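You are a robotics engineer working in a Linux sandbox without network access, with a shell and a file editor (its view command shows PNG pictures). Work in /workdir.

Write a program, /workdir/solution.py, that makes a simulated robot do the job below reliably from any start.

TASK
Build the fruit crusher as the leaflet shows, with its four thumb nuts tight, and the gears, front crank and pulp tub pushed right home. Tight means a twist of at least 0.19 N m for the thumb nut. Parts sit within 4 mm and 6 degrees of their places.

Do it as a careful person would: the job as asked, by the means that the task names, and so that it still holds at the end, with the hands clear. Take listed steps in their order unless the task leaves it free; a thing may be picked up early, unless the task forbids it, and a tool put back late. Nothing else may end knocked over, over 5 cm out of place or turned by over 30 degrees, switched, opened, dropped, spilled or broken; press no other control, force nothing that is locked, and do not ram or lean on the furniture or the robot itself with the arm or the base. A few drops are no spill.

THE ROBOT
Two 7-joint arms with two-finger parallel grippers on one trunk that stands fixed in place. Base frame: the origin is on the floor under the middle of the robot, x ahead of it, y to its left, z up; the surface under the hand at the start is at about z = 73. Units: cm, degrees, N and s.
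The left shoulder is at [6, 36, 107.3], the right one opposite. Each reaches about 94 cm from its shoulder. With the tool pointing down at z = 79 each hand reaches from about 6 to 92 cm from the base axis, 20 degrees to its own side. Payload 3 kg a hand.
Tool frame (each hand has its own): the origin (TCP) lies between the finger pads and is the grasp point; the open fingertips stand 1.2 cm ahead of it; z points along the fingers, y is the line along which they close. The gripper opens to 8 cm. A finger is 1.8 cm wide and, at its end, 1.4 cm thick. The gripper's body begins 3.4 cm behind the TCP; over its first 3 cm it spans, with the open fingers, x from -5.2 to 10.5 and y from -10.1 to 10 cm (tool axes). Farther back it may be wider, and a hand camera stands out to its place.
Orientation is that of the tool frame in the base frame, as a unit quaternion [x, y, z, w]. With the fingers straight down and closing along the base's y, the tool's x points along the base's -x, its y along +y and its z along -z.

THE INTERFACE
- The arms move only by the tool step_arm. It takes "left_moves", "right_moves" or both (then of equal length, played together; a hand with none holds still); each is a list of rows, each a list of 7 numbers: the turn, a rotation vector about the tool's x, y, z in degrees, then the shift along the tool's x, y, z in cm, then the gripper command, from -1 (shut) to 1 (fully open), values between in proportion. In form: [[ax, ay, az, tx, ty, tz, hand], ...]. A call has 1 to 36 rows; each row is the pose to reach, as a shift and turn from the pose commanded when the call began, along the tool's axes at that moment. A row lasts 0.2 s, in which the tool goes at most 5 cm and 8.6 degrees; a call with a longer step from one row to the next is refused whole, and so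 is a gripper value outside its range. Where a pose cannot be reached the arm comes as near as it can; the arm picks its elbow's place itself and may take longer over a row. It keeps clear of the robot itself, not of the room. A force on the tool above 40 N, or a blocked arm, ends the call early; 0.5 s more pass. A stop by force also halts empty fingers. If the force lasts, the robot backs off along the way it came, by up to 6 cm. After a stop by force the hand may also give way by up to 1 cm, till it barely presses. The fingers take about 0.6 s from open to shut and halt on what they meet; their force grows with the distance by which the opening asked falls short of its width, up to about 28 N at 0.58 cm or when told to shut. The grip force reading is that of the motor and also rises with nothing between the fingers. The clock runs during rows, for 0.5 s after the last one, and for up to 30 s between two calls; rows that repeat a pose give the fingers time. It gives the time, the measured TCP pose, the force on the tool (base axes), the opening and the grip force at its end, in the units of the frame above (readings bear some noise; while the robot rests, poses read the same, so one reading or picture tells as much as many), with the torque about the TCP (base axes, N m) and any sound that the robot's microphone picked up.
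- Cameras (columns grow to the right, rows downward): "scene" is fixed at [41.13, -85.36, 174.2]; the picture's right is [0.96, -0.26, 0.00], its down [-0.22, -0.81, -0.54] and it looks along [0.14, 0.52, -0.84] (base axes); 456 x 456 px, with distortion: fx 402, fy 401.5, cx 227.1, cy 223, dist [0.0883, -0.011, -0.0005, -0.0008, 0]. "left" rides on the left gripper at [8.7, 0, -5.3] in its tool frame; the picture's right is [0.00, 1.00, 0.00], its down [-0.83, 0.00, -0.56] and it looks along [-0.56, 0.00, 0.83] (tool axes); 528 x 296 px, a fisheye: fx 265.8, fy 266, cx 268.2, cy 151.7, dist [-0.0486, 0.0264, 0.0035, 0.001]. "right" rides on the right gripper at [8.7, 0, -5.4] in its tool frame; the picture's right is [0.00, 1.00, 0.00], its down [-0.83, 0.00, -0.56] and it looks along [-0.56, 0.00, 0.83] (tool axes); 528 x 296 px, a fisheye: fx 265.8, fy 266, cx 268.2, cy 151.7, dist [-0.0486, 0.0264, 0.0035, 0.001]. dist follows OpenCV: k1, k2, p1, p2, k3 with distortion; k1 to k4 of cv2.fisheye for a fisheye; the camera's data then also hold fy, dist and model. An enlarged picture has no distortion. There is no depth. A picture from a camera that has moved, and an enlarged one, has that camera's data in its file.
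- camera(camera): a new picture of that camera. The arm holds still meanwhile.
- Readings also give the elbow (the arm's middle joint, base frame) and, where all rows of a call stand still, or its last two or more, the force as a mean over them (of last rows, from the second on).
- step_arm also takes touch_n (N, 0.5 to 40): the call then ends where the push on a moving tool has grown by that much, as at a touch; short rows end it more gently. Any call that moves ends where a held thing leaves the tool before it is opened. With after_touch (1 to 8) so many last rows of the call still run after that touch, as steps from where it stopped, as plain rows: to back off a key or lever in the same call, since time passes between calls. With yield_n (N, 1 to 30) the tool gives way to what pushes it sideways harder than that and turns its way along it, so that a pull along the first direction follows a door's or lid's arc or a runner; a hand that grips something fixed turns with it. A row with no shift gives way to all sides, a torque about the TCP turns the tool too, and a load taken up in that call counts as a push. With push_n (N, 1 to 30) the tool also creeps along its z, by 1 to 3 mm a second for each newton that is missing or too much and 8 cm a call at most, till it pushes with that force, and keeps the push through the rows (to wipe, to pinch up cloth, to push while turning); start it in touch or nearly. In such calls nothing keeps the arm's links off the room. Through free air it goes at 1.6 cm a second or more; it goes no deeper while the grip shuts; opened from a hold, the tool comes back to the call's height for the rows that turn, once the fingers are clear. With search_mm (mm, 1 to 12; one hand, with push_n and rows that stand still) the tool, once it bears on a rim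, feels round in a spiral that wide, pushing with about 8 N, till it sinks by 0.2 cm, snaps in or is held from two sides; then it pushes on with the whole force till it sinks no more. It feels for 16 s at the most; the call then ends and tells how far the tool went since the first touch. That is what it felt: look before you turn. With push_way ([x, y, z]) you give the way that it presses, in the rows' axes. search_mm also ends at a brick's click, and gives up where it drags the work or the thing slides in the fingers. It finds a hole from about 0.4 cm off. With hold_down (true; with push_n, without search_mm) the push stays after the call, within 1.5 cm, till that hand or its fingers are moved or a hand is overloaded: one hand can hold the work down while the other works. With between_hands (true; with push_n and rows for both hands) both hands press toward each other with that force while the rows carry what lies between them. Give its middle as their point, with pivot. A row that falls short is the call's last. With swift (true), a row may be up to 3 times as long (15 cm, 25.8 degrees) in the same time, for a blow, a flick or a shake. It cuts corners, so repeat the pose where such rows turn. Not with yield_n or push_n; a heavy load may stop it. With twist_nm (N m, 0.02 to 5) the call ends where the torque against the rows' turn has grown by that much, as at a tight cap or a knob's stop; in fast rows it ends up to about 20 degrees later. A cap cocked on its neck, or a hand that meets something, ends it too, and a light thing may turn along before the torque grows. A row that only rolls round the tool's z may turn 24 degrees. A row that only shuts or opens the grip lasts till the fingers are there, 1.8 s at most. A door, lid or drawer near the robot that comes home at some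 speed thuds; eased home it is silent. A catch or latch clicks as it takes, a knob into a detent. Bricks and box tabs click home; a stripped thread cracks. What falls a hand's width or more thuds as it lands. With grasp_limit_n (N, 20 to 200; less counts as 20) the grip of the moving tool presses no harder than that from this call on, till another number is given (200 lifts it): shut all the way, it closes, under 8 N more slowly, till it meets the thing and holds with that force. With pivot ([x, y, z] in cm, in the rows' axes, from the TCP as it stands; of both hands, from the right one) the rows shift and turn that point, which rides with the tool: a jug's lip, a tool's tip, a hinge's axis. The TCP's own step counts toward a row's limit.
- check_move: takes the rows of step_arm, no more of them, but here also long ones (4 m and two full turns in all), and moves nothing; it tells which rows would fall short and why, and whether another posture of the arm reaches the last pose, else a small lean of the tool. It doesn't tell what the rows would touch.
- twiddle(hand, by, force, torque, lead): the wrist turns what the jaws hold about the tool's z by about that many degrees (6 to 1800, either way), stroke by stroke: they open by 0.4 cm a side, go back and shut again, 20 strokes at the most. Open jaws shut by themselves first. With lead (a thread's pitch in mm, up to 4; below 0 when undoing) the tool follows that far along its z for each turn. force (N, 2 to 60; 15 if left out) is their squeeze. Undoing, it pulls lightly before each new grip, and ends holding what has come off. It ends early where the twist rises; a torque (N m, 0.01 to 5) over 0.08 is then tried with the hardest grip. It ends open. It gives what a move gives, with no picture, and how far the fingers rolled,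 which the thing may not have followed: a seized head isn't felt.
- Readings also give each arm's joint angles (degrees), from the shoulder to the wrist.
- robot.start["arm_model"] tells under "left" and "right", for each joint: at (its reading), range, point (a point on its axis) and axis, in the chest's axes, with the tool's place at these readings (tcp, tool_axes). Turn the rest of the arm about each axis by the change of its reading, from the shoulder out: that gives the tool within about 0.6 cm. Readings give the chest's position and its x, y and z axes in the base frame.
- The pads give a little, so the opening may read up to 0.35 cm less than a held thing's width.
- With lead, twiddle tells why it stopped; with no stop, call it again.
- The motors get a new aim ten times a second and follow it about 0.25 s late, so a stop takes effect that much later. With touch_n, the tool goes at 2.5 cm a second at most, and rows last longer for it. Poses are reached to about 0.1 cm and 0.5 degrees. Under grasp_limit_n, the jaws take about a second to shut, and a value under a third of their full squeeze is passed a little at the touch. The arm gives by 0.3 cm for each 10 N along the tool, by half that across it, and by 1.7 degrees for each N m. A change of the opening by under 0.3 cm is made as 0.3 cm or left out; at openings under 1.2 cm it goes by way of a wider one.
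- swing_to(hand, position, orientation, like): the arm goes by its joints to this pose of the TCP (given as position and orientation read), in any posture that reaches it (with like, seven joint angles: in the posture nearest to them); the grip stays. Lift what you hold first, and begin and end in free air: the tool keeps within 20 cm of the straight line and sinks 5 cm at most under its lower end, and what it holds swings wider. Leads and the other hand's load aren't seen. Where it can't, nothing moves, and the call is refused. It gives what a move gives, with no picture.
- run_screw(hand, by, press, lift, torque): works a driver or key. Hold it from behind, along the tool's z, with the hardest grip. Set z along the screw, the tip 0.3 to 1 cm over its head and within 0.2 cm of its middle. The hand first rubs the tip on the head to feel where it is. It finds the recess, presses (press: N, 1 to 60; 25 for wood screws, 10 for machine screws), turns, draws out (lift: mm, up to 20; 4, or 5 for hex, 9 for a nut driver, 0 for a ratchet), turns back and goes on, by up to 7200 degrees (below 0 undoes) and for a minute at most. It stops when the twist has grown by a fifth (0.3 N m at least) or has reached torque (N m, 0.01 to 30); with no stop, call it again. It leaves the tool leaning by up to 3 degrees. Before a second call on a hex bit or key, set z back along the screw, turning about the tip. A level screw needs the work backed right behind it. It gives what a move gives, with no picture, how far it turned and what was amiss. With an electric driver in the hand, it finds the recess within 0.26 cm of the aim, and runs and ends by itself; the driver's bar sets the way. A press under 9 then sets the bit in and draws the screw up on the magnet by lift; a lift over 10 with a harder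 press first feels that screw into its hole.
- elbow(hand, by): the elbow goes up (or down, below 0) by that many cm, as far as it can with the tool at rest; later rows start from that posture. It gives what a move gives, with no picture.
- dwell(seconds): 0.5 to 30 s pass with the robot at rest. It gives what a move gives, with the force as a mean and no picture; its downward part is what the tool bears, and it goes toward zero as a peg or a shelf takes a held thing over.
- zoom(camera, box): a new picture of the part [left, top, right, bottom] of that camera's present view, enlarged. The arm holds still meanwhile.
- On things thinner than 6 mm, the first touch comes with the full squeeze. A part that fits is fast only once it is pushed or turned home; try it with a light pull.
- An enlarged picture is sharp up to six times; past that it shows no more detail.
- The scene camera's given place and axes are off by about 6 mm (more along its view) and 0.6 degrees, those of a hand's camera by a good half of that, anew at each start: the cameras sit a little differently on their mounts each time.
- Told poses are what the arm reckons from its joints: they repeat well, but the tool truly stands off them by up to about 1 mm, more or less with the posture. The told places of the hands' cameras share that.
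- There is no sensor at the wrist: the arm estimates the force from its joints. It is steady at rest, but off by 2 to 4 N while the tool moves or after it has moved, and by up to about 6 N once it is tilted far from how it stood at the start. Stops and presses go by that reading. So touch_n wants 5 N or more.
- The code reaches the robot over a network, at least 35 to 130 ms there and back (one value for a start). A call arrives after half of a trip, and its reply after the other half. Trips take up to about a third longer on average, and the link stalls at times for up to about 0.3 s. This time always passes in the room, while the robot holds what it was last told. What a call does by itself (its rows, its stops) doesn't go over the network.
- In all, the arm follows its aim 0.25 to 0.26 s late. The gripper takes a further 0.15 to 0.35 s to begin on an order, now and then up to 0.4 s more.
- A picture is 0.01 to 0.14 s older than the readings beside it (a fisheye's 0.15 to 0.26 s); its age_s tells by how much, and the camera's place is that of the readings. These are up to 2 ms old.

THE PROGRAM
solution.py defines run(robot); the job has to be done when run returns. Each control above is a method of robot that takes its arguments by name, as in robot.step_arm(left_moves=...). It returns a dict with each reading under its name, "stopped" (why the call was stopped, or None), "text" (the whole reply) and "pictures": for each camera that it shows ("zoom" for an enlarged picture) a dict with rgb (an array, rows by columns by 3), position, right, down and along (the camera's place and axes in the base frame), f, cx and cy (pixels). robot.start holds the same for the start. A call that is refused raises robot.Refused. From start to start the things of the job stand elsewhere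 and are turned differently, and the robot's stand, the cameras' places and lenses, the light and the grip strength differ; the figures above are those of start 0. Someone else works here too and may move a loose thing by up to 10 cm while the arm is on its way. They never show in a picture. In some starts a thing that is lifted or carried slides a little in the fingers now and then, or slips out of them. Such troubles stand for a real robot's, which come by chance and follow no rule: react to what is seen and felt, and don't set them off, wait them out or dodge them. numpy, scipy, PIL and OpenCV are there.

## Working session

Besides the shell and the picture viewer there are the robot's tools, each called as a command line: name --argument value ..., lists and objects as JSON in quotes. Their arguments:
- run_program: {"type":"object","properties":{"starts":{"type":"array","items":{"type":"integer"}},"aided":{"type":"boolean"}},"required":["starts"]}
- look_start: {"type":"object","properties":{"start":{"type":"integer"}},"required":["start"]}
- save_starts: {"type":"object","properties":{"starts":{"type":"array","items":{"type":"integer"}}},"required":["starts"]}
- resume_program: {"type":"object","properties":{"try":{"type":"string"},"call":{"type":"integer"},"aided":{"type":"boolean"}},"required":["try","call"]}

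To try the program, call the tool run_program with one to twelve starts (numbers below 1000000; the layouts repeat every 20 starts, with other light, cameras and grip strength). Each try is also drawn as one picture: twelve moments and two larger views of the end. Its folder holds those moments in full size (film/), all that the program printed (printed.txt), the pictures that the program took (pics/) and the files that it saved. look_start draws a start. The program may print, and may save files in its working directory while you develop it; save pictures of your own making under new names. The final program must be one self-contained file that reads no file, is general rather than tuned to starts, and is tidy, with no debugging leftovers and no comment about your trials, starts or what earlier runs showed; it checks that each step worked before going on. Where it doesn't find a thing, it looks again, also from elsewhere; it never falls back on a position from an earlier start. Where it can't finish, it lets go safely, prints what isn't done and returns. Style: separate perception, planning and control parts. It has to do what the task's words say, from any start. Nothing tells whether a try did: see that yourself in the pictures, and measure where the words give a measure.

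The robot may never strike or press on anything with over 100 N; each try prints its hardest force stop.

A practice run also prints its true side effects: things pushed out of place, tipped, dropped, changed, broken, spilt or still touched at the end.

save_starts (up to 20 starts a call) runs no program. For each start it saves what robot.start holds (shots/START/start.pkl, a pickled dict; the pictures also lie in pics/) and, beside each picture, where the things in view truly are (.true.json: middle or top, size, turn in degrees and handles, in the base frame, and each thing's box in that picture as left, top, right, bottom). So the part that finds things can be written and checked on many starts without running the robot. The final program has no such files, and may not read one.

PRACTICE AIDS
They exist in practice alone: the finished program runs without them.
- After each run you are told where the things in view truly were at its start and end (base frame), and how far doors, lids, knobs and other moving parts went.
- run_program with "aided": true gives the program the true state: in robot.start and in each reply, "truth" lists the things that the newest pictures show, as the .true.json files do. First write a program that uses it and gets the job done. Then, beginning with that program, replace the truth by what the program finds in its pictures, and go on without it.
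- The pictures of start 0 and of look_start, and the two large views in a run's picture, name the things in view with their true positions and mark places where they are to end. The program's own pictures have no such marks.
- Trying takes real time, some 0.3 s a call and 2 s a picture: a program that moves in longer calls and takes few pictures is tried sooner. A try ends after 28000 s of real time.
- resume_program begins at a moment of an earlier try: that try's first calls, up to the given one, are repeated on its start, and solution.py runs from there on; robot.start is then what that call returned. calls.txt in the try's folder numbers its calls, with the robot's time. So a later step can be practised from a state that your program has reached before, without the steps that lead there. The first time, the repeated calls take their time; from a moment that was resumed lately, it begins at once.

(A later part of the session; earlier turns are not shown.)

```bash
cd /workdir && cat src/32_fit.py && cat dev/env.py && cat dev/mk.sh dev/lg.sh dev/build.sh
```

```text
def thinned(index, most):
    return index[np.linspace(0, len(index) - 1, min(most, len(index))).astype(int)]


def align(sightings, slack, reaches=(6, 4, 3, 2)):
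    """The unknowns that lay model edges best on picture edges.

    A sighting is (view, shape, others, place): `place` maps the unknowns to the poses of the
    camera and the shape, and `others` may hide it. `slack` is each unknown's expected size.
    """
    slack = np.asarray(slack, float)
    unknowns = np.zeros(len(slack))
    for reach in reaches:
        matches = []
        for view, shape, others, place in sightings:
            view.pose, pose = place(unknowns * slack)
            index, pixels, normals, lengths = view.edges_of(shape, pose, others)
            if len(index):
                offsets, trust = view.nearest_steps(pixels, normals, reach)
                weights = trust * np.minimum(lengths, 12) / 15
                matches.append((view, place, shape.points[index], normals,
                                pixels + normals * offsets[:, None],
                                weights * min(1, 60 / (weights.sum() + 1e-9))))
        for _ in range(3):
            normal, right = np.eye(len(slack)), -unknowns
            for view, place, points, normals, targets, weights in matches:
                trials = [place(u * slack) for u in [unknowns, *(unknowns + 1e-3 * np.eye(len(slack)))]]
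                local = np.array([apply(inverse(camera) @ pose, points) for camera, pose in trials])
                pixels = local[..., :2] / local[..., 2:] * view.focal + view.centre
                misses = ((pixels - targets) * normals).sum(axis=2)
                noise = np.hypot(0.4, 0.015 * view.focal / local[0, :, 2])
                weight = weights / (1 + (misses[0] / (0.35 * reach)) ** 2) / noise ** 2
                slopes = (misses[1:] - misses[0]) / 1e-3
                normal = normal + (slopes * weight) @ slopes.T
                right = right - (slopes * weight) @ misses[0]
            unknowns = unknowns + np.linalg.solve(normal, right)
    for view, _, _, place in sightings:
        view.pose = place(unknowns * slack)[0]
    return unknowns * slack


def support(views, shape, pose, others=()):
    """The share of the shape's visible edges that the pictures bear out.

    Edges count in three groups by direction, so that one long line doesn't pass for a thing.
    """
    found, total = np.zeros(3), np.full(3, 1e-6)
    for view in views:
        index, pixels, normals, lengths = view.edges_of(shape, pose, others)
        if len(index):
            close = max(1.2, 0.035 * view.scale_at(shape, pose))
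            offsets, trust = view.nearest_steps(pixels, normals, close + 1)
            group = np.abs(shape.tangents[index]).argmax(axis=1)
            borne = (np.abs(offsets) < close) * np.minimum(1, trust / 0.45)
            found += np.bincount(group, lengths * borne, 3)
            total += np.bincount(group, lengths, 3)
    mean = np.exp(np.average(np.log(found / total + 0.03), weights=total ** 0.5)) - 0.03
    return mean * min(1, total.sum() / 40)


def fit(views, shape, pose, slack, others=(), pivot=None, reaches=(6, 4, 3, 2)):
    """Refines a pose that is already right to a few pixels. Returns it with its support.

    `slack` tells how far the pose may shift along, and turn about, the axes of `pivot`.
    """
    pivot = shift(*pose[:3, 3]) if pivot is None else pivot
    rest = inverse(pivot) @ pose

    def place(camera):
        return lambda twist: (camera, pivot @ from_twist(twist) @ rest)

    twist = align([(view, shape, others, place(view.pose)) for view in views], slack, reaches)
    found = pivot @ from_twist(twist) @ rest
    return found, support(views, shape, found, others)


def search(views, shape, pose, slack, others=(), pivot=None):
    """Finds a pose that may be off by two or three times `slack`. Returns it with its support."""
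    slack = np.asarray(slack, float)
    pivot = shift(*pose[:3, 3]) if pivot is None else pivot
    rest = inverse(pivot) @ pose
    results = [fit(views, shape, pose, slack, others, pivot)]
    seen = [(view, thinned(index, 160)) for view in views
            if len(index := view.edges_of(shape, pose, others)[0]) > 10]
    if not seen:
        return results[0]
    random = np.random.default_rng(0)
    spread = max(slack[:3].max(), 0.6 * shape.radius * np.radians(slack[3:].max()))
    leaders = np.zeros((1, 6))
    for scale, count in ((1, 1500), (0.35, 700), (0.12, 500), (0.04, 300)):
        twists = np.resize(leaders, (count, 6)) + random.normal(size=(count, 6)) * slack * scale
        twists[:len(leaders)] = leaders
        moves = np.tile(np.eye(4), (count, 1, 1))
        moves[:, :3, :3] = Rotation.from_rotvec(twists[:, 3:], degrees=True).as_matrix()
        moves[:, :3, 3] = twists[:, :3]
        rating = sum(view.rate(shape, index, pivot @ moves @ rest,
                               2 + 0.5 * spread * scale * view.scale_at(shape, pose))
                     for view, index in seen)
        leaders = distinct(twists[np.argsort(-rating)[:200]], slack * max(scale / 2, 0.15),
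                           count // 50)
    for moved in (pivot @ from_twist(twist) for twist in leaders[:2]):
        results.append(fit(views, shape, moved @ rest, slack, others, moved))
    return max(results, key=lambda result: result[1])


def distinct(rows, spacing, most):
    """The first rows that differ from all earlier ones by more than `spacing` in some column."""
    kept = rows[:1]
    for row in rows[1:]:
        if len(kept) < most and (np.abs(kept - row) > spacing).any(axis=1).all():
            kept = np.vstack([kept, row])
    return kept


def calibrate(frame_views, pad_views, frame):
    """A hand camera's offset from its given mount, and the frame's pose.

    The finger pads, seen at known openings, fix the camera's place; the frame, seen from
    several sides, fixes its direction.
    """
    view = pad_views[-1]
    pair = Shape([apply(inverse(view.tool) @ pose, PAD.corners) for _, pose in view.screens[:2]],
                 step=0.1)
    pads = [(view, pose) for view in pad_views for _, pose in view.screens[:2]]
    for view in pad_views:
        view.screens = []
    seen = search([view], pair, view.tool, [0.3] * 3 + [0.01] * 3)[0]
    first = np.r_[apply(inverse(seen), view.tool[:3, 3]), 0, 0, 0]
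    for view in frame_views:
        view.pose = view.corrected(first)
    frame = search(frame_views, SHAPES["frame"], frame, [0.4, 0.4, 0.3, 0.01, 0.01, 0.5])[0]

    def pad_place(view, pose):
        return lambda x: (view.corrected(first + x[:6]), pose)

    def frame_place(view, own):
        return lambda x: (view.corrected(first + x[:6] + x[own:own + 6]), nudged(frame, x[6:12]))

    sightings = [(view, PAD, (), pad_place(view, pose)) for view, pose in pads]
    sightings += [(view, SHAPES["frame"], (), frame_place(view, 12 + 6 * k))
                  for k, view in enumerate(frame_views)]
    slack = [0.2] * 3 + [0.4] * 3 + [0.5, 0.5, 0.5, 0.02, 0.02, 1]
    found = align(sightings, slack + ([0.05] * 3 + [0.06] * 3) * len(frame_views), (8, 6, 4, 3, 2))
    calibrate.found = found  #D
    return first + found[:6], nudged(frame, found[6:12])


COLOURS = {"frame": "green", "crank": "green", "block": "warm", "gear": "warm", "nut": "dark",
           "gear rack": "warm"}
SURE = 0.45
ON_TABLE = np.array([0.3, 0.3, 0.05, 0.1, 0.1, 4])
SNUG, SLIPPED = [0.12, 0.1, 0.12, 0.5, 1.5, 0.5], [0.4, 0.1, 0.4, 1, 12, 1]


class Finder:
    """Finds things of one kind that rest on a level surface in a given attitude."""

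    def __init__(self, kind, attitude=np.eye(4)):
        self.kind, self.colour = kind, COLOURS.get(kind, "pale")
        self.shape = SHAPES[kind]
        if kind in RACK_LOADS:
            self.shape = Shape(self.shape.solids + [apply(pose, solid) for load, pose in RACK_LOADS[kind]
                                                    for solid in SHAPES[load].solids], step=0.5)
        self.rest = shift(z=-apply(attitude, self.shape.corners)[:, 2].min()) @ attitude
        above = apply(inverse(self.rest), [0, 0, 50])
        self.index = thinned(self.shape.outline(above), 140)
        middles = np.array([solid.mean(axis=0) for solid in self.shape.solids])
        spots = np.vstack([(solid + middle) / 2 for solid, middle in zip(self.shape.solids, middles)])
        self.spots = apply(self.rest, spots[thinned(np.arange(len(spots)), 30)])
        lines = self.shape.lines[~self.shape.hides(above, self.shape.lines.mean(axis=1))]
        lines = apply(self.rest, lines)
        lines = lines[np.abs(lines[:, 0, 2] - lines[:, 1, 2]) < 0.05]
        lines = lines[np.argsort(-np.linalg.norm(lines[:, 0] - lines[:, 1], axis=1)
                                 - 0.01 * lines[:, 0, 2], kind="stable")]
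        self.lines = distinct(lines.reshape(-1, 6), 0.25, 10).reshape(-1, 2, 3)
        self.round = kind == "nut" and abs(attitude[2, 2]) > 0.99

    def _along_segments(self, view, level):
        """Rows of (x, y, yaw) that lay a long edge of the model on a straight edge of the picture."""
        guesses = []
        for line in self.lines:
            ends = view.on_level(view.segments, level + line[0, 2])[..., :2]
            share = np.linalg.norm(ends[:, 1] - ends[:, 0], axis=1) / np.linalg.norm(line[1] - line[0])
            ends = ends[(share > 0.22) & (share < 1.15)] @ [1, 1j]
            own = line[:, :2] @ [1, 1j]
            for pair, end in itertools.product((ends, ends[:, ::-1]), (0, 1)):
                yaw = np.angle((pair[:, 1] - pair[:, 0]) / (own[1] - own[0]))
                origin = pair[:, end] - own[end] * np.exp(1j * yaw)
                guesses.append(np.c_[origin.real, origin.imag, np.degrees(yaw)])
        return np.vstack(guesses)

    def _on_colour(self, view, level, others, scale):
        """Rows of (x, y, yaw) on patches of the thing's colour that nothing known accounts for."""
        stride = max(2, int(0.14 * self.shape.radius * scale))
        patches = cv2.morphologyEx(view.colours[self.colour].astype(np.uint8), cv2.MORPH_CLOSE,
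                                   np.ones((int(1.2 * scale) | 1,) * 2, np.uint8))
        pixels = np.argwhere(patches[::stride, ::stride])[:, ::-1] * stride
        places = view.on_level(pixels, level + self.rest[2, 3])
        places = places[unclaimed(view, places, others)]
        yaws = [0] if self.round else np.arange(0, 360, 12)
        return np.c_[np.repeat(places[:, :2], len(yaws), axis=0), np.tile(yaws, len(places))]

    def _poses(self, guesses, level):
        poses = np.tile(np.eye(4), (len(guesses), 1, 1))
        poses[:, :3, :3] = Rotation.from_euler("z", guesses[:, 2:], degrees=True).as_matrix()
        poses[:, :2, 3], poses[:, 2, 3] = guesses[:, :2], level
        return poses

    def find(self, view, level, others, most):
        """(pose, support) of the best matches in a picture."""
        scale = view.focal / (view.eye[2] - level)
        if self.shape.radius > 4:
            guesses = self._along_segments(view, level)
        else:
            guesses = self._on_colour(view, level, others, scale)
        guesses = guesses[thinned(np.arange(len(guesses)), 30000)]
        if not len(guesses):
            return []
        poses = self._poses(guesses, level)
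        spots = self.spots @ poses[:, :3, :3].transpose(0, 2, 1) + poses[:, None, :3, 3]
        likely = view.coloured(self.colour, view.project(spots)).mean(axis=1) > 0.3
        likely[likely] = unclaimed(view, spots[likely].mean(axis=1), others)
        guesses, poses = guesses[likely], poses[likely] @ self.rest
        if not len(guesses):
            return []
        rating = view.rate(self.shape, self.index, poses, 2 + 0.3 * scale)
        order = np.argsort(-rating)[:400]
        found = []
        for *_, k in distinct(np.c_[guesses[order, :2], order], [1.2, 1.2, np.inf], most):
            if rating[int(k)] > 0.3:
                found.append(search([view], self.shape, poses[int(k)], ON_TABLE, others))
        return [result for result in found if on_table(view, self.shape, result[0], level, others)]


def unclaimed(view, points, others):
    """Whether each point is in plain sight, with no known thing round it or right behind it."""
    return view.in_sight(points + unit(points - view.eye), others, 0.2)
import os
os.environ['OMP_NUM_THREADS']=os.environ['OPENBLAS_NUM_THREADS']='1'
import json,sys,glob,time,pickle
for _f in sorted(glob.glob('/workdir/src/*.py')): exec(compile(open(_f).read(),_f,'exec'))
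np.set_printoptions(suppress=True,linewidth=160)
def load(f):
    c=json.load(open(f[:-4]+'.json'));c['rgb']=cv2.imread(f)[:,:,::-1].copy();v=View(c,np.eye(4),8);v.name=f;return v
def draw(v,items,sc=1.0,txt=None):
    im=cv2.resize(v.rgb[:,:,::-1],None,fx=sc,fy=sc,interpolation=cv2.INTER_CUBIC if sc>1 else cv2.INTER_AREA)
    for k,(sh,T) in enumerate(items):
        _,px,_,_=v.edges_of(sh,T,[o for j,o in enumerate(items) if j!=k])
        for p in px: cv2.circle(im,tuple(np.round(((p+.5)*sc-.5)*16).astype(int)),8,(255,0,255),-1,cv2.LINE_AA,4)
    if txt: cv2.putText(im,txt,(3,14),0,0.45,(0,0,255),1)
    return im
def tile(ims,cols,out):
    ims=list(ims)
    while len(ims)%cols: ims.append(np.zeros_like(ims[0]))
    cv2.imwrite(out,np.vstack([np.hstack(ims[i:i+cols]) for i in range(0,len(ims),cols)]))
def loadrun(run):
    run=run if '/' in run else glob.glob(f'/workdir/runs/{run}*')[0]
    recs=[]
    with open(run+'/views.pkl','rb') as f:
        while True:
            try: recs.append(pickle.load(f))
            except EOFError: break
    files=sorted(glob.glob(run+'/pics/*_zoom.png'),key=lambda f:int(f.split('/')[-1].split('_')[0]))[-len(recs):]
    out=[]
    for f,r in zip(files,recs):
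        v=load(f); v.__dict__.update(r); v.screens=hand_bodies(v.tool,v.opening)[:3]; v.pose=v.corrected(r['correction'] if r['correction'].shape==(6,) else np.zeros(6)); out.append(v)
    return out
def note(*a): pass
NAMES={'bearing block':'block','fluted roller':'roller','gear':'gear','keeper bar':'bar','crank':'crank','hopper':'hopper','pulp tub':'tub','thumb nut':'nut'}
def truth(start):
    seen={}
    for f in glob.glob(f'/workdir/shots/{start%20}/pics/*.true.json'):
        for t in json.load(open(f))['things']: seen[(t['name'],tuple(t['centre']))]=(NAMES[t['name']],np.array(t['centre']),t['yaw'])
    return list(seen.values())
FRAMES=[(60,-20),(60,-15),(45,-10),(60,-10),(60,-15),(55,-15),(65,-15),(50,-10),(55,-5),(55,-5),(55,-5),(60,-5),(45,-5),(60,-25),(55,-10),(60,-20),(60,-5),(75,-15),(45,-25),(65,-25)]
def survey_views(run):
    V=loadrun(run); fr=np.load(os.path.dirname(V[0].name)+'/../frame.npy'); fr=shift(*fr[:3,3])@turn(Z,heading(fr[:3,0])); out=[]
    for side in ('left','right'):
        W=[v for v in V if v.side==side]; pads=[v for v in W if v.opening<7]; k=W.index(pads[-1]); fv=[v for v in W[k+1:k+5] if v.focal>505]
        c,f=calibrate(fv,pads,fr)
        for v in W:
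            if v not in pads: v.pose=v.corrected(c); out.append(v)
    return out,f
def show(*a): pass
def keep_view(*a): pass
class FakeRobot: pass
def restore(run, step):
    d=pickle.load(open(sorted(glob.glob(f'/workdir/runs/{run}*/state_{step:02d}_*.pkl'))[-1],'rb'))
    r=FakeRobot(); r.start=dict(d['start'],pictures=d['pics']); b=Builder(r)
    for a in (b.left,b.right): a.__dict__.update(d['arms'][a.side]); b.frames[a]=d['frames'][a.side]
    b.arm,b.scene.level,b.headroom=getattr(b,d['arm']),d['level'],d['headroom']
    for t in d['things']: b.scene.things.append(Thing(t['kind'],t['pose'])); b.scene.things[-1].__dict__.update(t)
    b.headroom=b.headroom or 6.5
    b.scene.footprints = d.get('footprints', np.vstack([apply(t.pose, t.shape.corners)[:, :2] for t in b.scene.things]))
    return b
def shown(run):
    run=glob.glob(f'/workdir/runs/{run}*')[0]; out={}
    with open(run+'/shown.pkl','rb') as f:
        while True:
            try: d=pickle.load(f); out[d['call']]=d
            except EOFError: break
    return out
def srun(k): return f'{24+k//10:03d}_start{100+k}'
def topmap(b, extra=(), txt='', sc=3.6):
    im=np.full((int(90*sc),int(130*sc),3),255,np.uint8)
    P=lambda p:np.round(np.c_[(58-p[:,1])*sc,(102-p[:,0])*sc]).astype(np.int32)
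    col={'block':(0,120,255),'nut':(0,0,0),'gear':(0,200,230),'frame':(0,130,0),'crank':(0,130,0)}
    for a in (b.left,b.right):
        for r in (27,80): cv2.circle(im,tuple(P(a.kinematics.shoulder[None])[0].tolist()),int(r*sc),(255,200,200) if a is b.left else (200,200,255),1,cv2.LINE_AA)
    for t in b.scene.things:
        for s in t.shape.solids: cv2.polylines(im,[cv2.convexHull(P(apply(t.pose,s)))],True,col.get(t.kind,(110,110,110)),1,cv2.LINE_AA)
    for sh,T,c in extra:
        for s in sh.solids: cv2.polylines(im,[cv2.convexHull(P(apply(T,s)))],True,c,1,cv2.LINE_AA)
    cv2.putText(im,txt,(3,16),0,0.55,(0,0,255),1); cv2.rectangle(im,(0,0),im.shape[1::-1],(0,0,0))
    return im
def why(b,thing,tools,opening):
    out=[]
    for a in (b.left,b.right):
        J,r=a.kinematics.solve(tools); out.append(f'{a.side[0]}{r.round().astype(int)}')
    worst={}
    for tool in tools:
        for nm,body in zip(('fin','fin','palm','wrist'),hand_bodies(tool,opening)):
            h=bounds(*body)[0][2]-b.scene.level
            if h<(0 if nm=='fin' else .5): worst[nm,'table']=h
            for t in b.scene.things:
                if t is not thing:
                    c=Obstacles(0,[(t.shape,t.pose)]).clearance([body],.2,False)
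                    if c<.2: worst[nm,t.kind]=min(c,worst.get((nm,t.kind),9))
    return ' '.join(out)+' '+' '.join(f'{a}-{k}:{c:.1f}' for (a,k),c in worst.items())
#!/bin/bash
# mk.sh LAST [run step]  -> dev build, optionally resuming at a step of a run
cd /workdir
if [ -n "$2" ]; then f=$(ls runs/$2*/state_$(printf %02d $3)_*.pkl | tail -1); echo "RESUME='$(base64 -w0 $f)'" > /tmp/cfg.py; echo $f; else echo "RESUME=None" > /tmp/cfg.py; fi
echo "LAST=$1" >> /tmp/cfg.py
dev/build.sh /tmp/cfg.py dev/x_run.py $EXTRA
#!/bin/bash
# lg.sh [run] : compact log (no dwell/zoom, no joints)
r=$(ls -d /workdir/runs/${1}* | tail -1)
grep -v -e '\. dwell' -e '\. zoom' -e 'T stopped in row' $r/log.txt | sed -E 's/ j \[[^]]*\]//; s/ +/ /g; s/\[ /[/g; s/^\[([0-9]+) [0-9]+s\]/\1/; s/\. step_arm/./; s/; the commanded pose.*//; s/the force on the tool changed by as much as was asked/TOUCH/; s/ M \[[^]]*\]//' | cut -c1-${2:-330}
#!/bin/bash
# build.sh final            -> tidy solution.py
# build.sh [extra files]    -> dev build with hooks
cd /workdir
if [ "$1" = final ]; then cat src/*.py | grep -v '#D$' > solution.py
else cat src/*.py dev/hooks.py "$@" > solution.py; fi
python3 -m py_compile solution.py && wc -l solution.py
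```

```bash
cd /workdir && dev/lg.sh 027_start129 170 | grep -v -E '^[0-9]+ \. [lr] ' | awk '/crank/{f=1} f' | tail -n +1 | grep -n "action" ; dev/lg.sh 027_start129 170 | grep -v -E '^[0-9]+ \. [lr] ' | awk '/action Move .* crank/{f=1} f' | head -50
```

```text
5:77 action Move left block [47.34 45.99 74.31] -4.192 direct
20:100 action Move right block [32.56 40.24 74.3 ] -2.329 direct
35:126 action Move right block [51.39 19.42 74.26] -1.009 direct
50:148 action Move right block [33.8 -12.84 74.24] 3.007 direct
65:171 action Move right roller [55.07 -35.19 76.76] 6.398 direct
81:197 action Move right roller [63.26 -37.23 76.76] 6.712 direct
99:224 action Move right bar [31.34 1.82 73.38] 0.663 direct
114:247 action Move right bar [50.75 -18.91 73.37] 5.664 DETOUR
118:264 action Move right bar [31.44 -11.2 73.46] 2.285 direct
133:287 action Move left nut [38.27 39.21 74.6 ] -4.058 direct
157:314 action Move right nut [41.17 15.82 74.68] -1.756 direct
179:341 action Move right nut [33.31 16.13 74.56] -1.563 direct
201:366 action Move left nut [47.4 12.16 74.55] -1.221 direct
234:406 action Move right gear [36.96 -41.97 77.18] 7.852 direct
256:443 action Move right gear [36. -47.29 77.16] 8.538 direct
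281:479 action Move left crank [38.98 -30.8 74.13] 6.163 direct
354:569 action Move right crank [41.05 -26.96 74.09] 4.759 direct
381:608 action Move right crank [41.2 -27.11 74.15] 4.792 direct
468:705 action Move right crank [41.04 -27.22 74.14] 4.774 direct
508:755 action Move right crank [39.18 -27. 74.13] 5.169 direct
599:856 action Move right crank [41.04 -27.26 74.12] 4.79 direct
479 action Move left crank [38.98 -30.8 74.13] 6.163 direct
484 locate crank [-0.3 0.07 -0.1 -0.28 -0.27 0.15] 0.861
490 load crank [0.02 -0.03 0.01 0.48 -0.18 -0.17] 0.816
493 load crank [-0.03 -0.03 0.06 0.22 -0.03 -0.33] 0.835
493 frame [0.09 -0. -0.15 0.08 0.35 -0.3 ] 0.955
493 line up [0.13 -0.01 -1.57 -0.04 0.57 -0.76]
496 load crank [-0.01 -0.03 0.05 0.24 0.18 -0.2 ] 0.697
496 frame [0.07 0.01 -0.04 -0.01 -0.01 -0.05] 0.862
496 line up [-0.01 0.02 0.08 -0.18 -0.54 0.5 ]
497 slide [0.06 0.04 -0.02 -0.1 0.13 0.07] 
498 slide [-0.05 -0.11 -0.02 0.22 -0.2 -0.03] 
499 slide [-0.09 -0.61 0.05 -0.03 -0.28 -0.18] stopped in row 4 (left hand): TOUCH
500 slide [0.05 0.01 -0.09 -0.08 0.29 0.39] 
501 slide [-0.02 -0.04 0.09 0.21 -0.04 -0.2 ] 
503 load crank [-0.04 -0.03 0.06 0.28 0.11 -0.2 ] 0.7
503 frame [0.09 -0. -0.04 -0.02 -0.01 -0.06] 0.944
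503 line up [0.05 0.05 -0.04 -0.09 -0.09 0.17]
504 slide [0.01 0. -0.11 0.15 0.01 -0.19] 
505 slide [-0.08 -0.14 0.07 0.01 0.17 0.23] 
506 slide [-0.03 -0.6 0. -0.23 0.09 0.16] stopped in row 4 (left hand): TOUCH
507 slide [0.11 0.01 0.01 0.15 -0.31 -0.11] 
508 slide [-0.01 -0.02 0.01 -0.17 0.17 -0.17] 
509 slide [-0.1 -0.14 -0.05 0.1 -0.07 0.3 ] 
510 slide [-0.05 -0.55 -0.04 -0.02 -0.15 -0.26] stopped in row 4 (left hand): TOUCH
511 slide [0.1 -0.06 0.1 0. -0.15 0.06] 
512 slide [-0.02 0.01 -0.01 -0.24 0.25 0.08] 
513 slide [-0.02 -0.11 -0.04 -0.09 -0.07 -0.09] 
514 slide [-0.07 -0.52 0. -0.1 -0.07 -0.25] stopped in row 4 (left hand): TOUCH
515 slide [0.04 -0.08 0.14 0.58 -0.23 0.19] 
516 slide [0.05 0.09 -0.04 0.18 0.33 0.21] 
517 slide [-0.07 -0.12 -0.01 -0.15 0.01 0.24] 
518 slide [-0.14 -0.51 0.04 -0.43 0.09 -0.39] stopped in row 4 (left hand): TOUCH
519 slide [0.08 -0.03 -0.17 0.33 -0.16 0.12] 
520 slide [0.03 0. 0.08 -0.08 0.25 0.07] 
521 slide [-0.09 -0.13 0.07 -0.16 -0.47 0.08] 
522 slide [-0.12 -0.47 0.04 0. 0.01 0.06] stopped in row 4 (left hand): TOUCH
523 slide [0.06 0. -0.15 0. 0.17 0.06] 
524 slide [0.02 0.02 0.09 0. 0.01 0.06] 
525 slide [-0.02 -0.11 0.04 -0.09 0.09 -0.09] 
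526 slide [-0.05 -0.46 0.02 0.15 -0.31 -0.11] stopped in row 4 (left hand): TOUCH
527 slide [0.1 0.03 -0.19 0.07 0.25 -0.1 ] 
528 slide [0. 0. 0.03 -0.09 0.09 -0.09] 
530 load crank [-0.02 -0.04 0.03 0.57 0.13 -0.09] 0.755
530 frame [0.08 0.02 -0.04 -0.01 -0.02 -0.08] 0.996
530 line up [-0.02 0.03 -0.05 0.04 -0.38 0.18]
531 slide [-0.02 0.02 0.08 -0.15 -0.34 -0.17] 
532 slide [-0.06 -0.15 -0.08 0.27 0.22 0.13] 
533 slide [-0.15 -0.52 -0.03 -0.23 0.38 -0.17] stopped in row 4 (left hand): TOUCH
534 slide [-0.05 -0.02 0.09 -0.05 -0.27 0.07] 
535 slide [0.01 -0.01 -0.04 -0.05 -0.27 0.07] 
```

```bash
cd /workdir; for r in 027_start131 027_start137; do dev/lg.sh $r 150 | awk '/action Move .* crank/{f=1} f' | sed -n 8,34p; echo; done
```

```text
509 load crank [-0.12 -0.18 0.02 0.35 0.13 0.73] 0.663
510 . r 16 [6.98 0.04 -1.84 -10.87 -18.69 -6.99 -1. ] p [57.33 -17.81 86.62] F [1.6 1.1 -0.7] w 2.08 g 38.6 
512 load crank [-0.13 -0.18 0.07 0.11 -0.13 0.01] 0.794
512 frame [-0.12 -0.17 0.19 0.23 0.4 0.16] 0.796
512 line up [-0.09 -0.24 -1.36 0.15 0.31 -1.02]
513 . r 4 [-0.31 -0.02 1.03 0.23 0.27 1.34 -1. ] {'touch_n': 10} p [57.2 -18.05 85.25] F [1.2 1.2 -0.2] w 2.08 g 37.7 
515 load crank [-0.15 -0.17 0.07 0.13 -0.17 0.1 ] 0.726
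515 frame [-0.32 -0.23 0.28 0.22 0.04 -0.05] 0.493
515 line up [-0.16 -0.09 0.1 0.02 -0.03 -0.18]
516 . r 4 [0.03 -0. 0.18 -0.71 0.15 -0.12 -1. ] {'touch_n': 9} p [57.08 -17.35 85.35] F [0.7 -0.4 1.1] w 2.08 g 37.8 
516 slide [0.05 -0.01 -0.02 -0.03 0.19 -0.3 ] 
517 . r 9 [0.19 -0.03 -0.3 -0.86 0.05 -0.02 -1. ] {'touch_n': 9} p [57.06 -16.51 85.39] F [2.1 0.3 0.1] w 2.08 g 38.2 
517 slide [0.02 -0.02 0.03 -0. 0.19 0.18] 
518 . r 4 [0.19 -0. 0.18 -0.77 0.03 0.02 -1. ] {'touch_n': 9} p [57.04 -16.51 85.37] F [1.9 -0.1 0.5] w 2.08 g 38.0 stopped in row 4 (right hand): TOU
518 slide [0.01 -0.77 0. -0.26 0.27 -0.13] stopped in row 4 (right hand): TOUCH
519 . r 3 [0.27 -0.26 -0.13 0.83 0.01 0.01 -1. ] {'touch_n': 25} p [57.02 -17.31 85.35] F [1.7 1.3 -0.7] w 2.08 g 38.1 
519 slide [-0.01 0.03 -0. 0.23 -0.05 -0.08] 
520 . r 3 [-0.05 0.23 -0.07 0.83 -0.02 -0.01 -1. ] {'touch_n': 25} p [57.02 -18.12 85.33] F [0.9 1.3 0. ] w 2.08 g 38.6 
520 slide [-0.01 0.02 -0.02 0.22 -0.05 -0.16] 
522 load crank [-0.15 -0.18 0.08 0.17 -0.25 0.04] 0.686
522 frame [0.01 0.09 0.01 -0.2 -0.22 0.11] 0.749
522 line up [0.35 0.29 -0.24 -0.73 -0.17 0.14]
523 . r 2 [0.16 0.71 -0.24 -0.29 -0.32 0.28 -1. ] {'touch_n': 10} p [57.36 -17.8 85.13] F [0.1 1.3 0.1] w 2.08 g 38.2 
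525 load crank [-0.15 -0.18 0.08 0.22 -0.22 -0.02] 0.722
525 frame [-0.17 -0.08 0.13 0.07 0.25 0.02] 0.798
525 line up [-0.18 -0.16 0.07 0.41 0.52 -0.44]
526 . r 1 [-0.52 -0.36 0.49 0.16 0.17 -0.09 -1. ] {'touch_n': 10} p [57.19 -18.03 85.18] F [1. 1.5 0. ] w 2.08 g 37.4 

609 load crank [0.03 -0.14 -0.03 -0.19 0.08 0.02] 0.612
610 . r 15 [7.84 -2.56 -36.71 -11.61 -4.91 -6.92 -1. ] p [72.23 -27.79 86.4 ] F [0.1 0. 2.7] w 2.07 g 41.0 
612 load crank [-0.01 -0.05 -0.03 -0.12 -0.17 -0.25] 0.782
612 frame [0.08 -0.02 -0.03 0.06 0. -0.01] 0.508
612 line up [0.12 -0.13 -1.49 0.11 0.1 -0.52]
613 . r 4 [-0.1 -0.03 0.53 0.13 0.09 1.49 -1. ] {'touch_n': 10} p [72.36 -27.93 84.93] F [-0.9 -1.4 1.7] w 2.07 g 41.2 
615 load crank [-0.03 -0.02 0. 0.07 -0.15 -0.28] 0.706
615 frame [0.09 -0.01 -0.04 0.04 0.02 0.12] 0.548
615 line up [0.02 -0.01 0.01 0.08 0.14 0.14]
616 . r 4 [-0.14 -0.09 -0.13 -0.79 -0.02 -0.01 -1. ] {'touch_n': 9} p [72.32 -27.12 84.88] F [-0.4 -2.8 1. ] w 2.07 g 41.0 
616 slide [-0.06 0.03 -0.06 -0.1 -0.14 -0.13] 
617 . r 9 [-0.14 -0.09 -0.13 -0.82 -0.06 -0.06 -1. ] {'touch_n': 9} p [72.38 -26.41 84.96] F [-0.6 -3.1 1.1] w 2.07 g 41.2 
617 slide [0.01 -0.1 0.02 0.23 0.19 -0.15] 
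618 . r 4 [0.19 0.23 -0.15 -0.86 0.01 0.01 -1. ] {'touch_n': 9} p [72.38 -26.14 84.94] F [0.6 -2.5 -0.2] w 2.07 g 40.9 stopped in row 4 (right hand): 
618 slide [-0. -0.59 -0.01 -0.06 -0.13 0.36] stopped in row 4 (right hand): TOUCH
619 . r 4 [-0.14 -0.06 0.36 1.01 0. -0.01 -1. ] {'touch_n': 25} p [72.36 -27.17 85. ] F [0.4 -0.2 -0.4] w 2.07 g 41.1 
619 slide [-0.01 -0.02 0.05 -0.09 0.03 -0.13] 
620 . r 3 [0.03 -0.09 -0.13 0.78 -0.02 0.06 -1. ] {'touch_n': 25} p [72.43 -27.92 84.94] F [-0.2 0.1 0.6] w 2.07 g 40.9 
620 slide [0.05 0.03 -0.01 -0.09 0.03 -0.13] 
622 load crank [0.02 0. -0.01 0.14 -0.17 -0.16] 0.725
622 frame [0.13 -0.04 -0.03 -0.11 0.04 0.29] 0.624
622 line up [0.03 -0.02 0.02 -0.12 0.07 0.43]
623 . r 4 [-0.06 0.06 -0.44 -0.78 -0.14 -0.03 -1. ] {'touch_n': 9} p [72.52 -27.18 84.99] F [-0.8 -2. 0.8] w 2.07 g 41.2 
623 slide [-0.04 -0.05 0.01 0.17 -0.15 0.04] 
624 . r 9 [-0.15 0.17 0.04 -0.9 -0.03 0. -1. ] {'touch_n': 9} p [72.55 -26.36 84.99] F [-5.9 -6.2 1.2] w 2.07 g 40.8 
624 slide [-0.01 -0.08 0. 0.1 0.1 0.13] 
625 . r 4 [0.1 0.1 0.13 -0.83 0.06 0.01 -1. ] {'touch_n': 9} p [72.54 -26.06 84.94] F [-1.9 -4.4 0.7] w 2.07 g 40.9 stopped in row 4 (right hand): TOU
```

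```bash
cd /workdir && for r in 027_start129 027_start131 027_start137; do dev/lg.sh $r 150 | grep -v -E '^[0-9]+ \. [lr] ' | awk '/action Move .* gear/{f=1} /action Move .* crank/{f=0} f' | grep -E 'slide|shoved|inspect|shaft'; echo; done
```

```text
422 slide [-0. 0.01 0.01 0.57 -0.22 0.26] 
423 slide [0.02 -0.23 0.05 0. 0.25 -0.26] 
424 slide [-0.03 0.22 0.05 -0.07 0.36 -0.11] 
428 inspect gear [2.72 -9.01 11.46 -0.1 -7.92 0.08] 0.81
433 shoved 0.038 [-2.5 -4.9 -2.3] True
437 inspect gear [2.69 -7.65 11.47 0.35 -7.5 0.03] 0.804
440 shaft [0.09 0.04 -0.02 0.01 -7.92 0.01] 0.931
443 shaft [0.04 0.02 -0.02 0.1 -7.84 -0.14] 0.883
460 slide [-0.01 -0.03 0.03 0.17 0.14 -0.08] 
461 slide [0.03 0.04 0.03 -0.28 -0.31 0.02] 
462 slide [-0.01 -0.07 0.02 0.06 0.15 -0.06] 
466 inspect gear [-2.52 -9.36 11.58 -0.19 -7.36 -0.4 ] 0.836
471 shoved 0.081 [-1.1 -5. -1.1] True
475 inspect gear [-2.6 -7.63 11.53 0.04 -7.46 -0.12] 0.792
479 shaft [-0.01 0.15 -0.02 0.04 -7.72 0.14] 0.94

446 slide [0.02 0.04 -0.04 -0.3 -0.22 0.06] 
447 slide [-0.04 -0.06 -0.03 -0.08 0.13 0.01] 
448 slide [0.01 0.1 0.01 0.28 -0.22 0.05] 
452 inspect gear [2.52 -9.3 11.49 -0.17 -7.54 -0.28] 0.85
456 shoved 0.172 [1.9 -4.1 0.1] True
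460 inspect gear [2.63 -7.6 11.47 0.44 -7.47 0.13] 0.816
463 shaft [0.05 0.15 -0.05 0.22 -7.7 0.06] 0.901
466 shaft [0.1 0.07 -0.08 0.07 -7.67 0.23] 0.896
482 slide [0.03 0.03 0.01 -0.12 -0.02 -0.19] 
483 slide [-0.02 -0.07 -0.02 -0.05 -0.02 0.14] 
484 slide [-0.04 0.05 -0.02 -0.05 -0.02 0.14] 
488 inspect gear [-2.66 -9.3 11.57 0.07 -7.67 -0.36] 0.857
493 shoved 0.177 [1.1 -3. -0.8] True
497 inspect gear [-2.61 -7.61 11.44 0.37 -7.3 -0.1 ] 0.808
500 shaft [0.04 0.24 -0.16 0.04 -7.31 0.01] 0.916

536 slide [0.01 -0.05 0.06 -0.3 0.16 -0.21] 
538 slide [0.01 -0.21 -0.14 0.02 -0.3 0.2 ] 
539 slide [0.02 -0.02 -0.07 0.02 -0.3 0.2 ] 
543 inspect gear [2.6 -9.36 11.52 0.07 -7.99 0.2 ] 0.821
549 shoved 0.046 [-1.6 -2.4 2.1] True
553 inspect gear [2.59 -7.63 11.58 0.08 -7.46 -0.25] 0.782
556 shaft [0. 0.09 0.05 -0.08 -7.86 0.03] 0.92
559 shaft [-0.01 0.06 0.01 0.11 -7.81 0.01] 0.901
575 slide [-0.05 -0. 0.03 -0.53 0.06 0.21] 
576 slide [0.02 -0.24 0.04 0.12 -0.05 -0.04] 
577 slide [0.05 -1.3 0.07 -0.33 0.06 0.05] stopped in row 4 (right hand): TOUCH
578 slide [-0.07 -0.05 -0.16 0.46 -0.17 -0.11] 
579 slide [0.07 -0.02 0.05 0.1 0.29 -0.15] 
582 slide [-0.04 -0. -0.07 0.07 -0.24 0.12] 
583 slide [0. -0.15 0.01 -0.15 -0.12 0.17] 
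584 slide [-0. 0.17 0.02 0.43 0.11 -0.42] 
588 inspect gear [-2.57 -9.13 11.37 0.41 -7.67 -0.43] 0.829
593 shoved -0.049 [-1.6 -1.4 -0.8] True
597 inspect gear [-2.63 -7.62 11.53 0.17 -7.35 0.06] 0.782
600 shaft [-0.02 0.1 -0. -0.15 -7.81 -0.04] 0.918
```

```bash
cd /workdir && dev/lg.sh 027_start122 210 | grep -n -B14 -A12 "left the tool" | head -60; cat runs/027_start122/printed.txt | tail -12
```

```text
73-99 slide [-0.03 -0.03 0.21 0.02 -0.08 -0.22] 
74-100 . r 1 [0. 0. 0. 0. 0. 0. -0.18] p [47.59 -4.42 85.14] F [0. 0.8 1.8] w 3.27 g 0.0 
75-101 . r 8 [0. 0. 0. 0. 0. -7.5 -0.18] p [47.61 -4.32 92.39] F [-0.8 -0.8 -2.6] w 3.27 g 0.0 
76-103 frame [0.03 -0.11 0.01 -0.09 -0.21 -0.07] 0.89
77-103 inspect block [2.65 5.58 11.17 0.26 -0.21 -0.05] 0.956
78-103 ===== 2 front left bearing block
79-103 action Move right block [36.69 22.33 74.26] -1.302 direct
80-104 . r 13 [-0.81 -0.19 -78.32 11.13 26.68 9.34 -0.07] p [36.64 22.35 82.71] F [-0.9 0.3 0.9] w 3.67 g 0.1 
81-106 locate block [0.33 -0.13 0.01 -0.14 0.29 -0.32] 0.927
82-107 . r 4 [-0.08 0.17 0.33 0.05 -0.42 3.55 -0.07] p [37.06 22.2 79.11] F [-1.8 -0.1 0.6] w 3.67 g 0.1 
83-108 . r 10 [-0.17 0.09 0.32 0. 0.03 3.94 -0.07] {'touch_n': 10} p [36.98 22.22 75.2 ] F [-0.2 -0.4 0.9] w 3.67 g 0.1 
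84-109 . r 1 [0. 0. 0. 0. 0. 0. -1.] p [36.99 22.21 75.2 ] F [-0.2 -0.8 1. ] w 2.46 g 33.1 
85-110 . r 7 [0. 0. 0. 0.01 0.01 -5. -1. ] p [37.09 22.23 80.22] F [-1.6 -0.7 -2.8] w 2.48 g 33.1 
86-112 load block [0.01 -0.22 0.01 0.04 -0.27 -0.43] 0.942
87:113 . r 13 [1.98 1.52 35.28 10.99 -6.94 -13.19 -1. ] p [37.81 20.48 93.36] F [-1. 1. -0.4] w 0.0 g 26.0 stopped in row 7 (right hand): the held thing left the tool
88:113 T heard: thud | stopped in row 7 (right hand): the held thing left the tool
89-113 SETBACK front left bearing block the part slipped out of the fingers
90-115 . r 7 [-2.59 19.38 11.91 5.36 1.02 -17.29 1. ] p [35.14 15.89 110.73] F [-1.8 -0.1 -0.1] w 7.94 g 0.0 
91-117 sightings block [([41.2, 18.7], 0.38), ([41.2, 18.7], 0.37)]
92-118 . r 10 [25.44 9.1 -54.53 -5.32 1.06 -2.3 1. ] p [37.15 21.46 111.09] F [-0.6 -1.8 0.8] w 7.94 g 0.1 
93-120 sightings block [([41.1, 18.8], 0.38), ([41.1, 18.8], 0.38)]
94-121 . r 18 [-60.07 0.05 103.99 1.54 -1.43 0.94 1. ] p [39.23 20.6 111.04] F [-4.7 0. 0.1] w 7.94 g 0.1 
95-123 sightings block [([41.2, 18.7], 0.35), ([41.2, 18.7], 0.36)]
96-124 . r 10 [19.33 0.12 -33.37 4.84 -33.78 2.64 1. ] p [34.01 -13.21 111.16] F [-1.8 0. 0.2] w 7.94 g 0.2 
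97-127 . r 7 [-15.33 -0.01 26.1 11.21 -13.43 6.59 1. ] p [32.28 -31.8 111.11] F [-3.9 1.6 0.4] w 7.94 g 0.1 
98-130 . r 7 [-15.29 -0.19 26.14 -2.97 -17.45 -1.7 1. ] p [38.32 -48.56 111.08] F [-4.3 0. -0.6] w 7.94 g 0.1 
99-133 . r 8 [4.71 -0.15 -7.42 -17.68 8.42 -10.16 1. ] p [60.46 -48.21 110.99] F [-5.3 -1.3 0.6] w 7.94 g 0.0 
100-136 . r 6 [5.88 -9.93 -12.97 -0.29 14.49 0.21 1. ] p [63.8 -34.04 110.65] F [-3. -1.9 0. ] w 7.94 g 0.1 
front left bearing block: the part slipped out of the fingers
front left bearing block: no block can be found
front left bearing block: no block can be found
front left bearing block: no block can be found
front left bearing block: no block can be found
front left bearing block: no block can be found
GAVE UP at 2 front left bearing block
```

```bash
cd /workdir && dev/lg.sh 027_start132 200 | grep -B5 -A3 "SETBACK" | head -90
```

```text
129 locate block [0.01 0.1 -0.11 0.05 0.09 0.15] 0.929
130 . r 5 [-0.09 0.19 -0.53 0.05 -0.09 3.67 -0.07] p [62.2 -9.19 79.12] F [0.3 -2.4 0.1] w 3.67 g 0.1 
131 . r 10 [0.25 -0.16 -0.07 -0. -0.06 3.96 -0.07] {'touch_n': 10} p [62.22 -9.17 75.11] F [0.8 -3. 0. ] w 3.67 g 0.0 
132 . r 1 [0. 0. 0. 0. 0. 0. -1.] p [62.23 -9.17 75.12] F [0.8 -3.1 -0.1] w 0.0 g 18.7 
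133 . r 1 [0. 0. 0. 0. 0. 0. -0.18] p [62.23 -9.17 75.12] F [0.8 -3.1 -0.1] w 3.29 g 0.1 
133 SETBACK rear right bearing block the jaws missed the block
135 . r 8 [0. 0. 0. -0.02 0. -4. -0.18] {'touch_n': 25} p [62.22 -9.13 79.1 ] F [-1.5 -2.3 -2.1] w 3.29 g 0.1 
135 action Move right block [62.22 -9.16 74.26] 2.647 direct
136 . r 4 [-0.09 0.19 0.5 -0.02 0.01 -3.56 -0.07] p [62.19 -9.2 82.7 ] F [-0.9 -1.9 -0.9] w 3.71 g 0.1 
138 locate block [-0.06 -0.02 0.01 0. -0. -0.67] 0.054
138 SETBACK rear right bearing block the block is not where it was
140 . r 8 [0. 0. 0. 0.03 0.02 -4. -0.07] {'touch_n': 25} p [62.17 -9.18 86.75] F [-0.6 -3.5 -2.4] w 3.71 g 0.1 
141 . r 12 [-15.54 -5.87 77.52 5.52 0.05 -11.9 1. ] p [67.66 -9.36 98.62] F [-1. -2.2 -0.7] w 7.99 g 0.0 
142 . r 11 [-10.32 12.16 73.8 -0.6 7. -11.02 1. ] p [63.4 -8.47 110.92] F [-0.9 -3.7 -1.1] w 7.99 g 0.0 
--
379 locate nut [-0.03 -0.27 -0.09 -0.45 -0.16 -5.77] 0.889
380 . r 4 [0.51 -0.43 5.88 -0.06 -0.22 3.59 -0.04] p [26.61 11.89 80.25] F [-1.5 -2.3 0.3] w 3.82 g 0.2 
381 . r 11 [-0.34 0.34 0.01 0.05 0.06 4.07 -0.04] {'touch_n': 10} p [26.65 11.95 76.14] F [-1.7 -1.4 0. ] w 3.82 g 0.0 
382 . r 1 [0. 0. 0. 0. 0. 0. -1.] p [26.61 11.92 76.15] F [-0.5 -0.1 0.5] w 2.45 g 23.2 
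383 . r 7 [0. 0. 0. -0.01 -0.02 -5. -1. ] p [26.66 11.92 79.64] F [-1.8 -2.5 -1.9] w 0.0 g 16.9 stopped in row 4 (right hand): the held thing left the tool
383 SETBACK rear right thumb nut the part slipped out of the fingers
385 . r 8 [0. 0. 0. -0.01 -0.02 -4. -1. ] {'touch_n': 25} p [26.62 11.85 83.64] F [-0.7 -1.9 -2.7] w 0.0 g 17.2 
386 . r 13 [20.37 25.02 -77.11 -0.24 1.3 -27.29 1. ] p [27.13 13.18 110.93] F [-2.5 -2.1 -1.5] w 7.99 g 0.0 
387 . elbow r 0 {'by': 30} p [27.14 13.18 110.92] F [-2.5 -2.1 -1.5] w 7.99 g 0.1 
--
459 locate gear [0.11 -0.08 -0.02 -0.07 0.06 -0.06] 0.906
460 . r 4 [-0.21 -0.05 0.02 -0.16 -0.08 3.55 -0.35] p [33.26 -47.23 82.92] F [0.1 -2.9 -1. ] w 2.63 g 0.1 
461 . r 10 [0.08 0.23 0.17 0.07 -0.03 3.98 -0.35] {'touch_n': 10} p [32.25 -47.65 79.08] F [0.6 -2.6 0.5] w 2.63 g 0.2 
462 . r 1 [0. 0. 0. 0. 0. 0. -1.] p [32.25 -47.67 79.07] F [1.2 -2. 0.4] w 1.37 g 23.0 
463 . r 7 [-0. -0. 0. 1.32 -0. -4.82 -1. ] p [32.18 -47.57 83.83] F [-0.4 -3. -1.7] w 0.0 g 17.8 stopped in row 6 (right hand): the held thing left the tool
463 SETBACK rear gear the part slipped out of the fingers
465 . r 11 [3.61 -19.29 -41.23 -19.35 24.32 -16.37 -1. ] p [46.08 -17.13 94.6 ] F [-1.3 -2. -1.3] w 0.0 g 17.7 
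467 shaft [0.04 0.08 0.15 0.05 -8.12 -0.16] 0.89
467 action Move right gear [30.06 -42.56 77.05] 9.016 direct
--
501 . elbow r 0 {'by': 30} p [46.13 -17.17 94.68] F [0. -1.3 -0.6] w 1.85 g 0.1 
501 T right hand out of reach, approached as far as the arm can: row 1
503 shaft [0.01 0.11 -0. -0.07 -7.87 0.11] 0.915
504 . r 4 [-0.29 -0.14 0.07 2.62 4.53 -0.25 -0.55] p [40.86 -17.18 94.72] F [0. -2.6 -1.1] w 1.85 g 0.1 
506 shaft [-0.01 0.1 0. -0. -7.95 -0.04] 0.883
506 SETBACK front gear no gear can be brought to its place
508 . r 4 [0.11 0.09 0.05 -2.62 -4.5 0.24 -0.55] p [46.09 -17.14 94.72] F [-1. -1.9 -1. ] w 1.85 g 0.1 
510 shaft [0.04 0.08 0.06 0.18 -7.97 0.01] 0.909
511 . r 4 [0.16 -0.01 0.05 2.6 4.49 -0.2 -0.55] p [40.92 -17.19 94.68] F [0.4 -1.2 -0.8] w 1.85 g 0.0 
513 shaft [-0.02 0.11 -0.02 -0. -7.91 -0.04] 0.876
513 SETBACK front gear no gear can be brought to its place
515 . r 4 [-0.11 0.23 0.06 -2.6 -4.46 0.23 -0.55] p [46.07 -17.12 94.68] F [-0.4 -1.2 0. ] w 1.85 g 0.0 
517 shaft [0.04 0.09 0.04 -0. -7.92 0. ] 0.894
518 . r 4 [0.16 -0.27 -0.36 2.63 4.47 -0.23 -0.55] p [40.86 -17.14 94.72] F [1.2 -1.9 -0.7] w 1.85 g 0.0 
520 shaft [-0. 0.09 -0.01 -0. -7.98 -0.04] 0.9
520 SETBACK front gear no gear can be brought to its place
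522 . r 4 [-0.4 0.06 0.08 -2.59 -4.54 0.29 -0.55] p [46.13 -17.15 94.66] F [-1.4 -2.4 0.6] w 1.85 g 0.1 
524 shaft [0.04 0.11 -0.01 0.1 -7.88 0.04] 0.896
525 . r 4 [0.12 0.09 0.31 2.58 4.54 -0.27 -0.55] p [40.89 -17.14 94.7 ] F [0.6 -0.5 -0.4] w 1.85 g 0.1 
527 shaft [-0.01 0.11 -0.01 -0. -8.07 -0.04] 0.873
527 SETBACK front gear no gear can be brought to its place
529 . r 4 [0.17 -0.26 -0.2 -2.59 -4.49 0.21 -0.55] p [46.1 -17.15 94.67] F [-1.8 -0.7 -1.4] w 1.85 g 0.0 
531 shaft [0.04 0.09 0.04 -0. -7.96 0. ] 0.905
532 . r 4 [-0.06 0.13 -0.19 2.61 4.49 -0.28 -0.55] p [40.87 -17.18 94.76] F [1.3 -2.8 -0.9] w 1.85 g 0.0 
534 shaft [-0.01 0.11 -0.04 -0.07 -7.94 0.02] 0.891
534 SETBACK front gear no gear can be brought to its place
536 . r 4 [-0.09 0.23 0.32 -2.59 -4.52 0.32 -0.55] p [46.11 -17.21 94.7 ] F [-0.6 -0.1 -0.4] w 1.85 g 0.1 
538 shaft [0.03 0.08 0.01 -0.05 -7.96 -0.02] 0.931
539 . r 4 [0. 0.03 -0.1 2.58 4.54 -0.23 -0.55] p [40.86 -17.14 94.73] F [0.2 -2.1 -0.8] w 1.85 g 0.0 
541 shaft [-0.01 0.12 -0.04 0.06 -7.93 -0.01] 0.885
541 SETBACK front gear no gear can be brought to its place
542 . r 14 [3.86 3.58 89.75 42.7 -13.11 -20.58 -0.55] p [30.06 -62.02 111.63] F [-0.3 -2.6 -2.1] w 1.85 g 0.1 
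```

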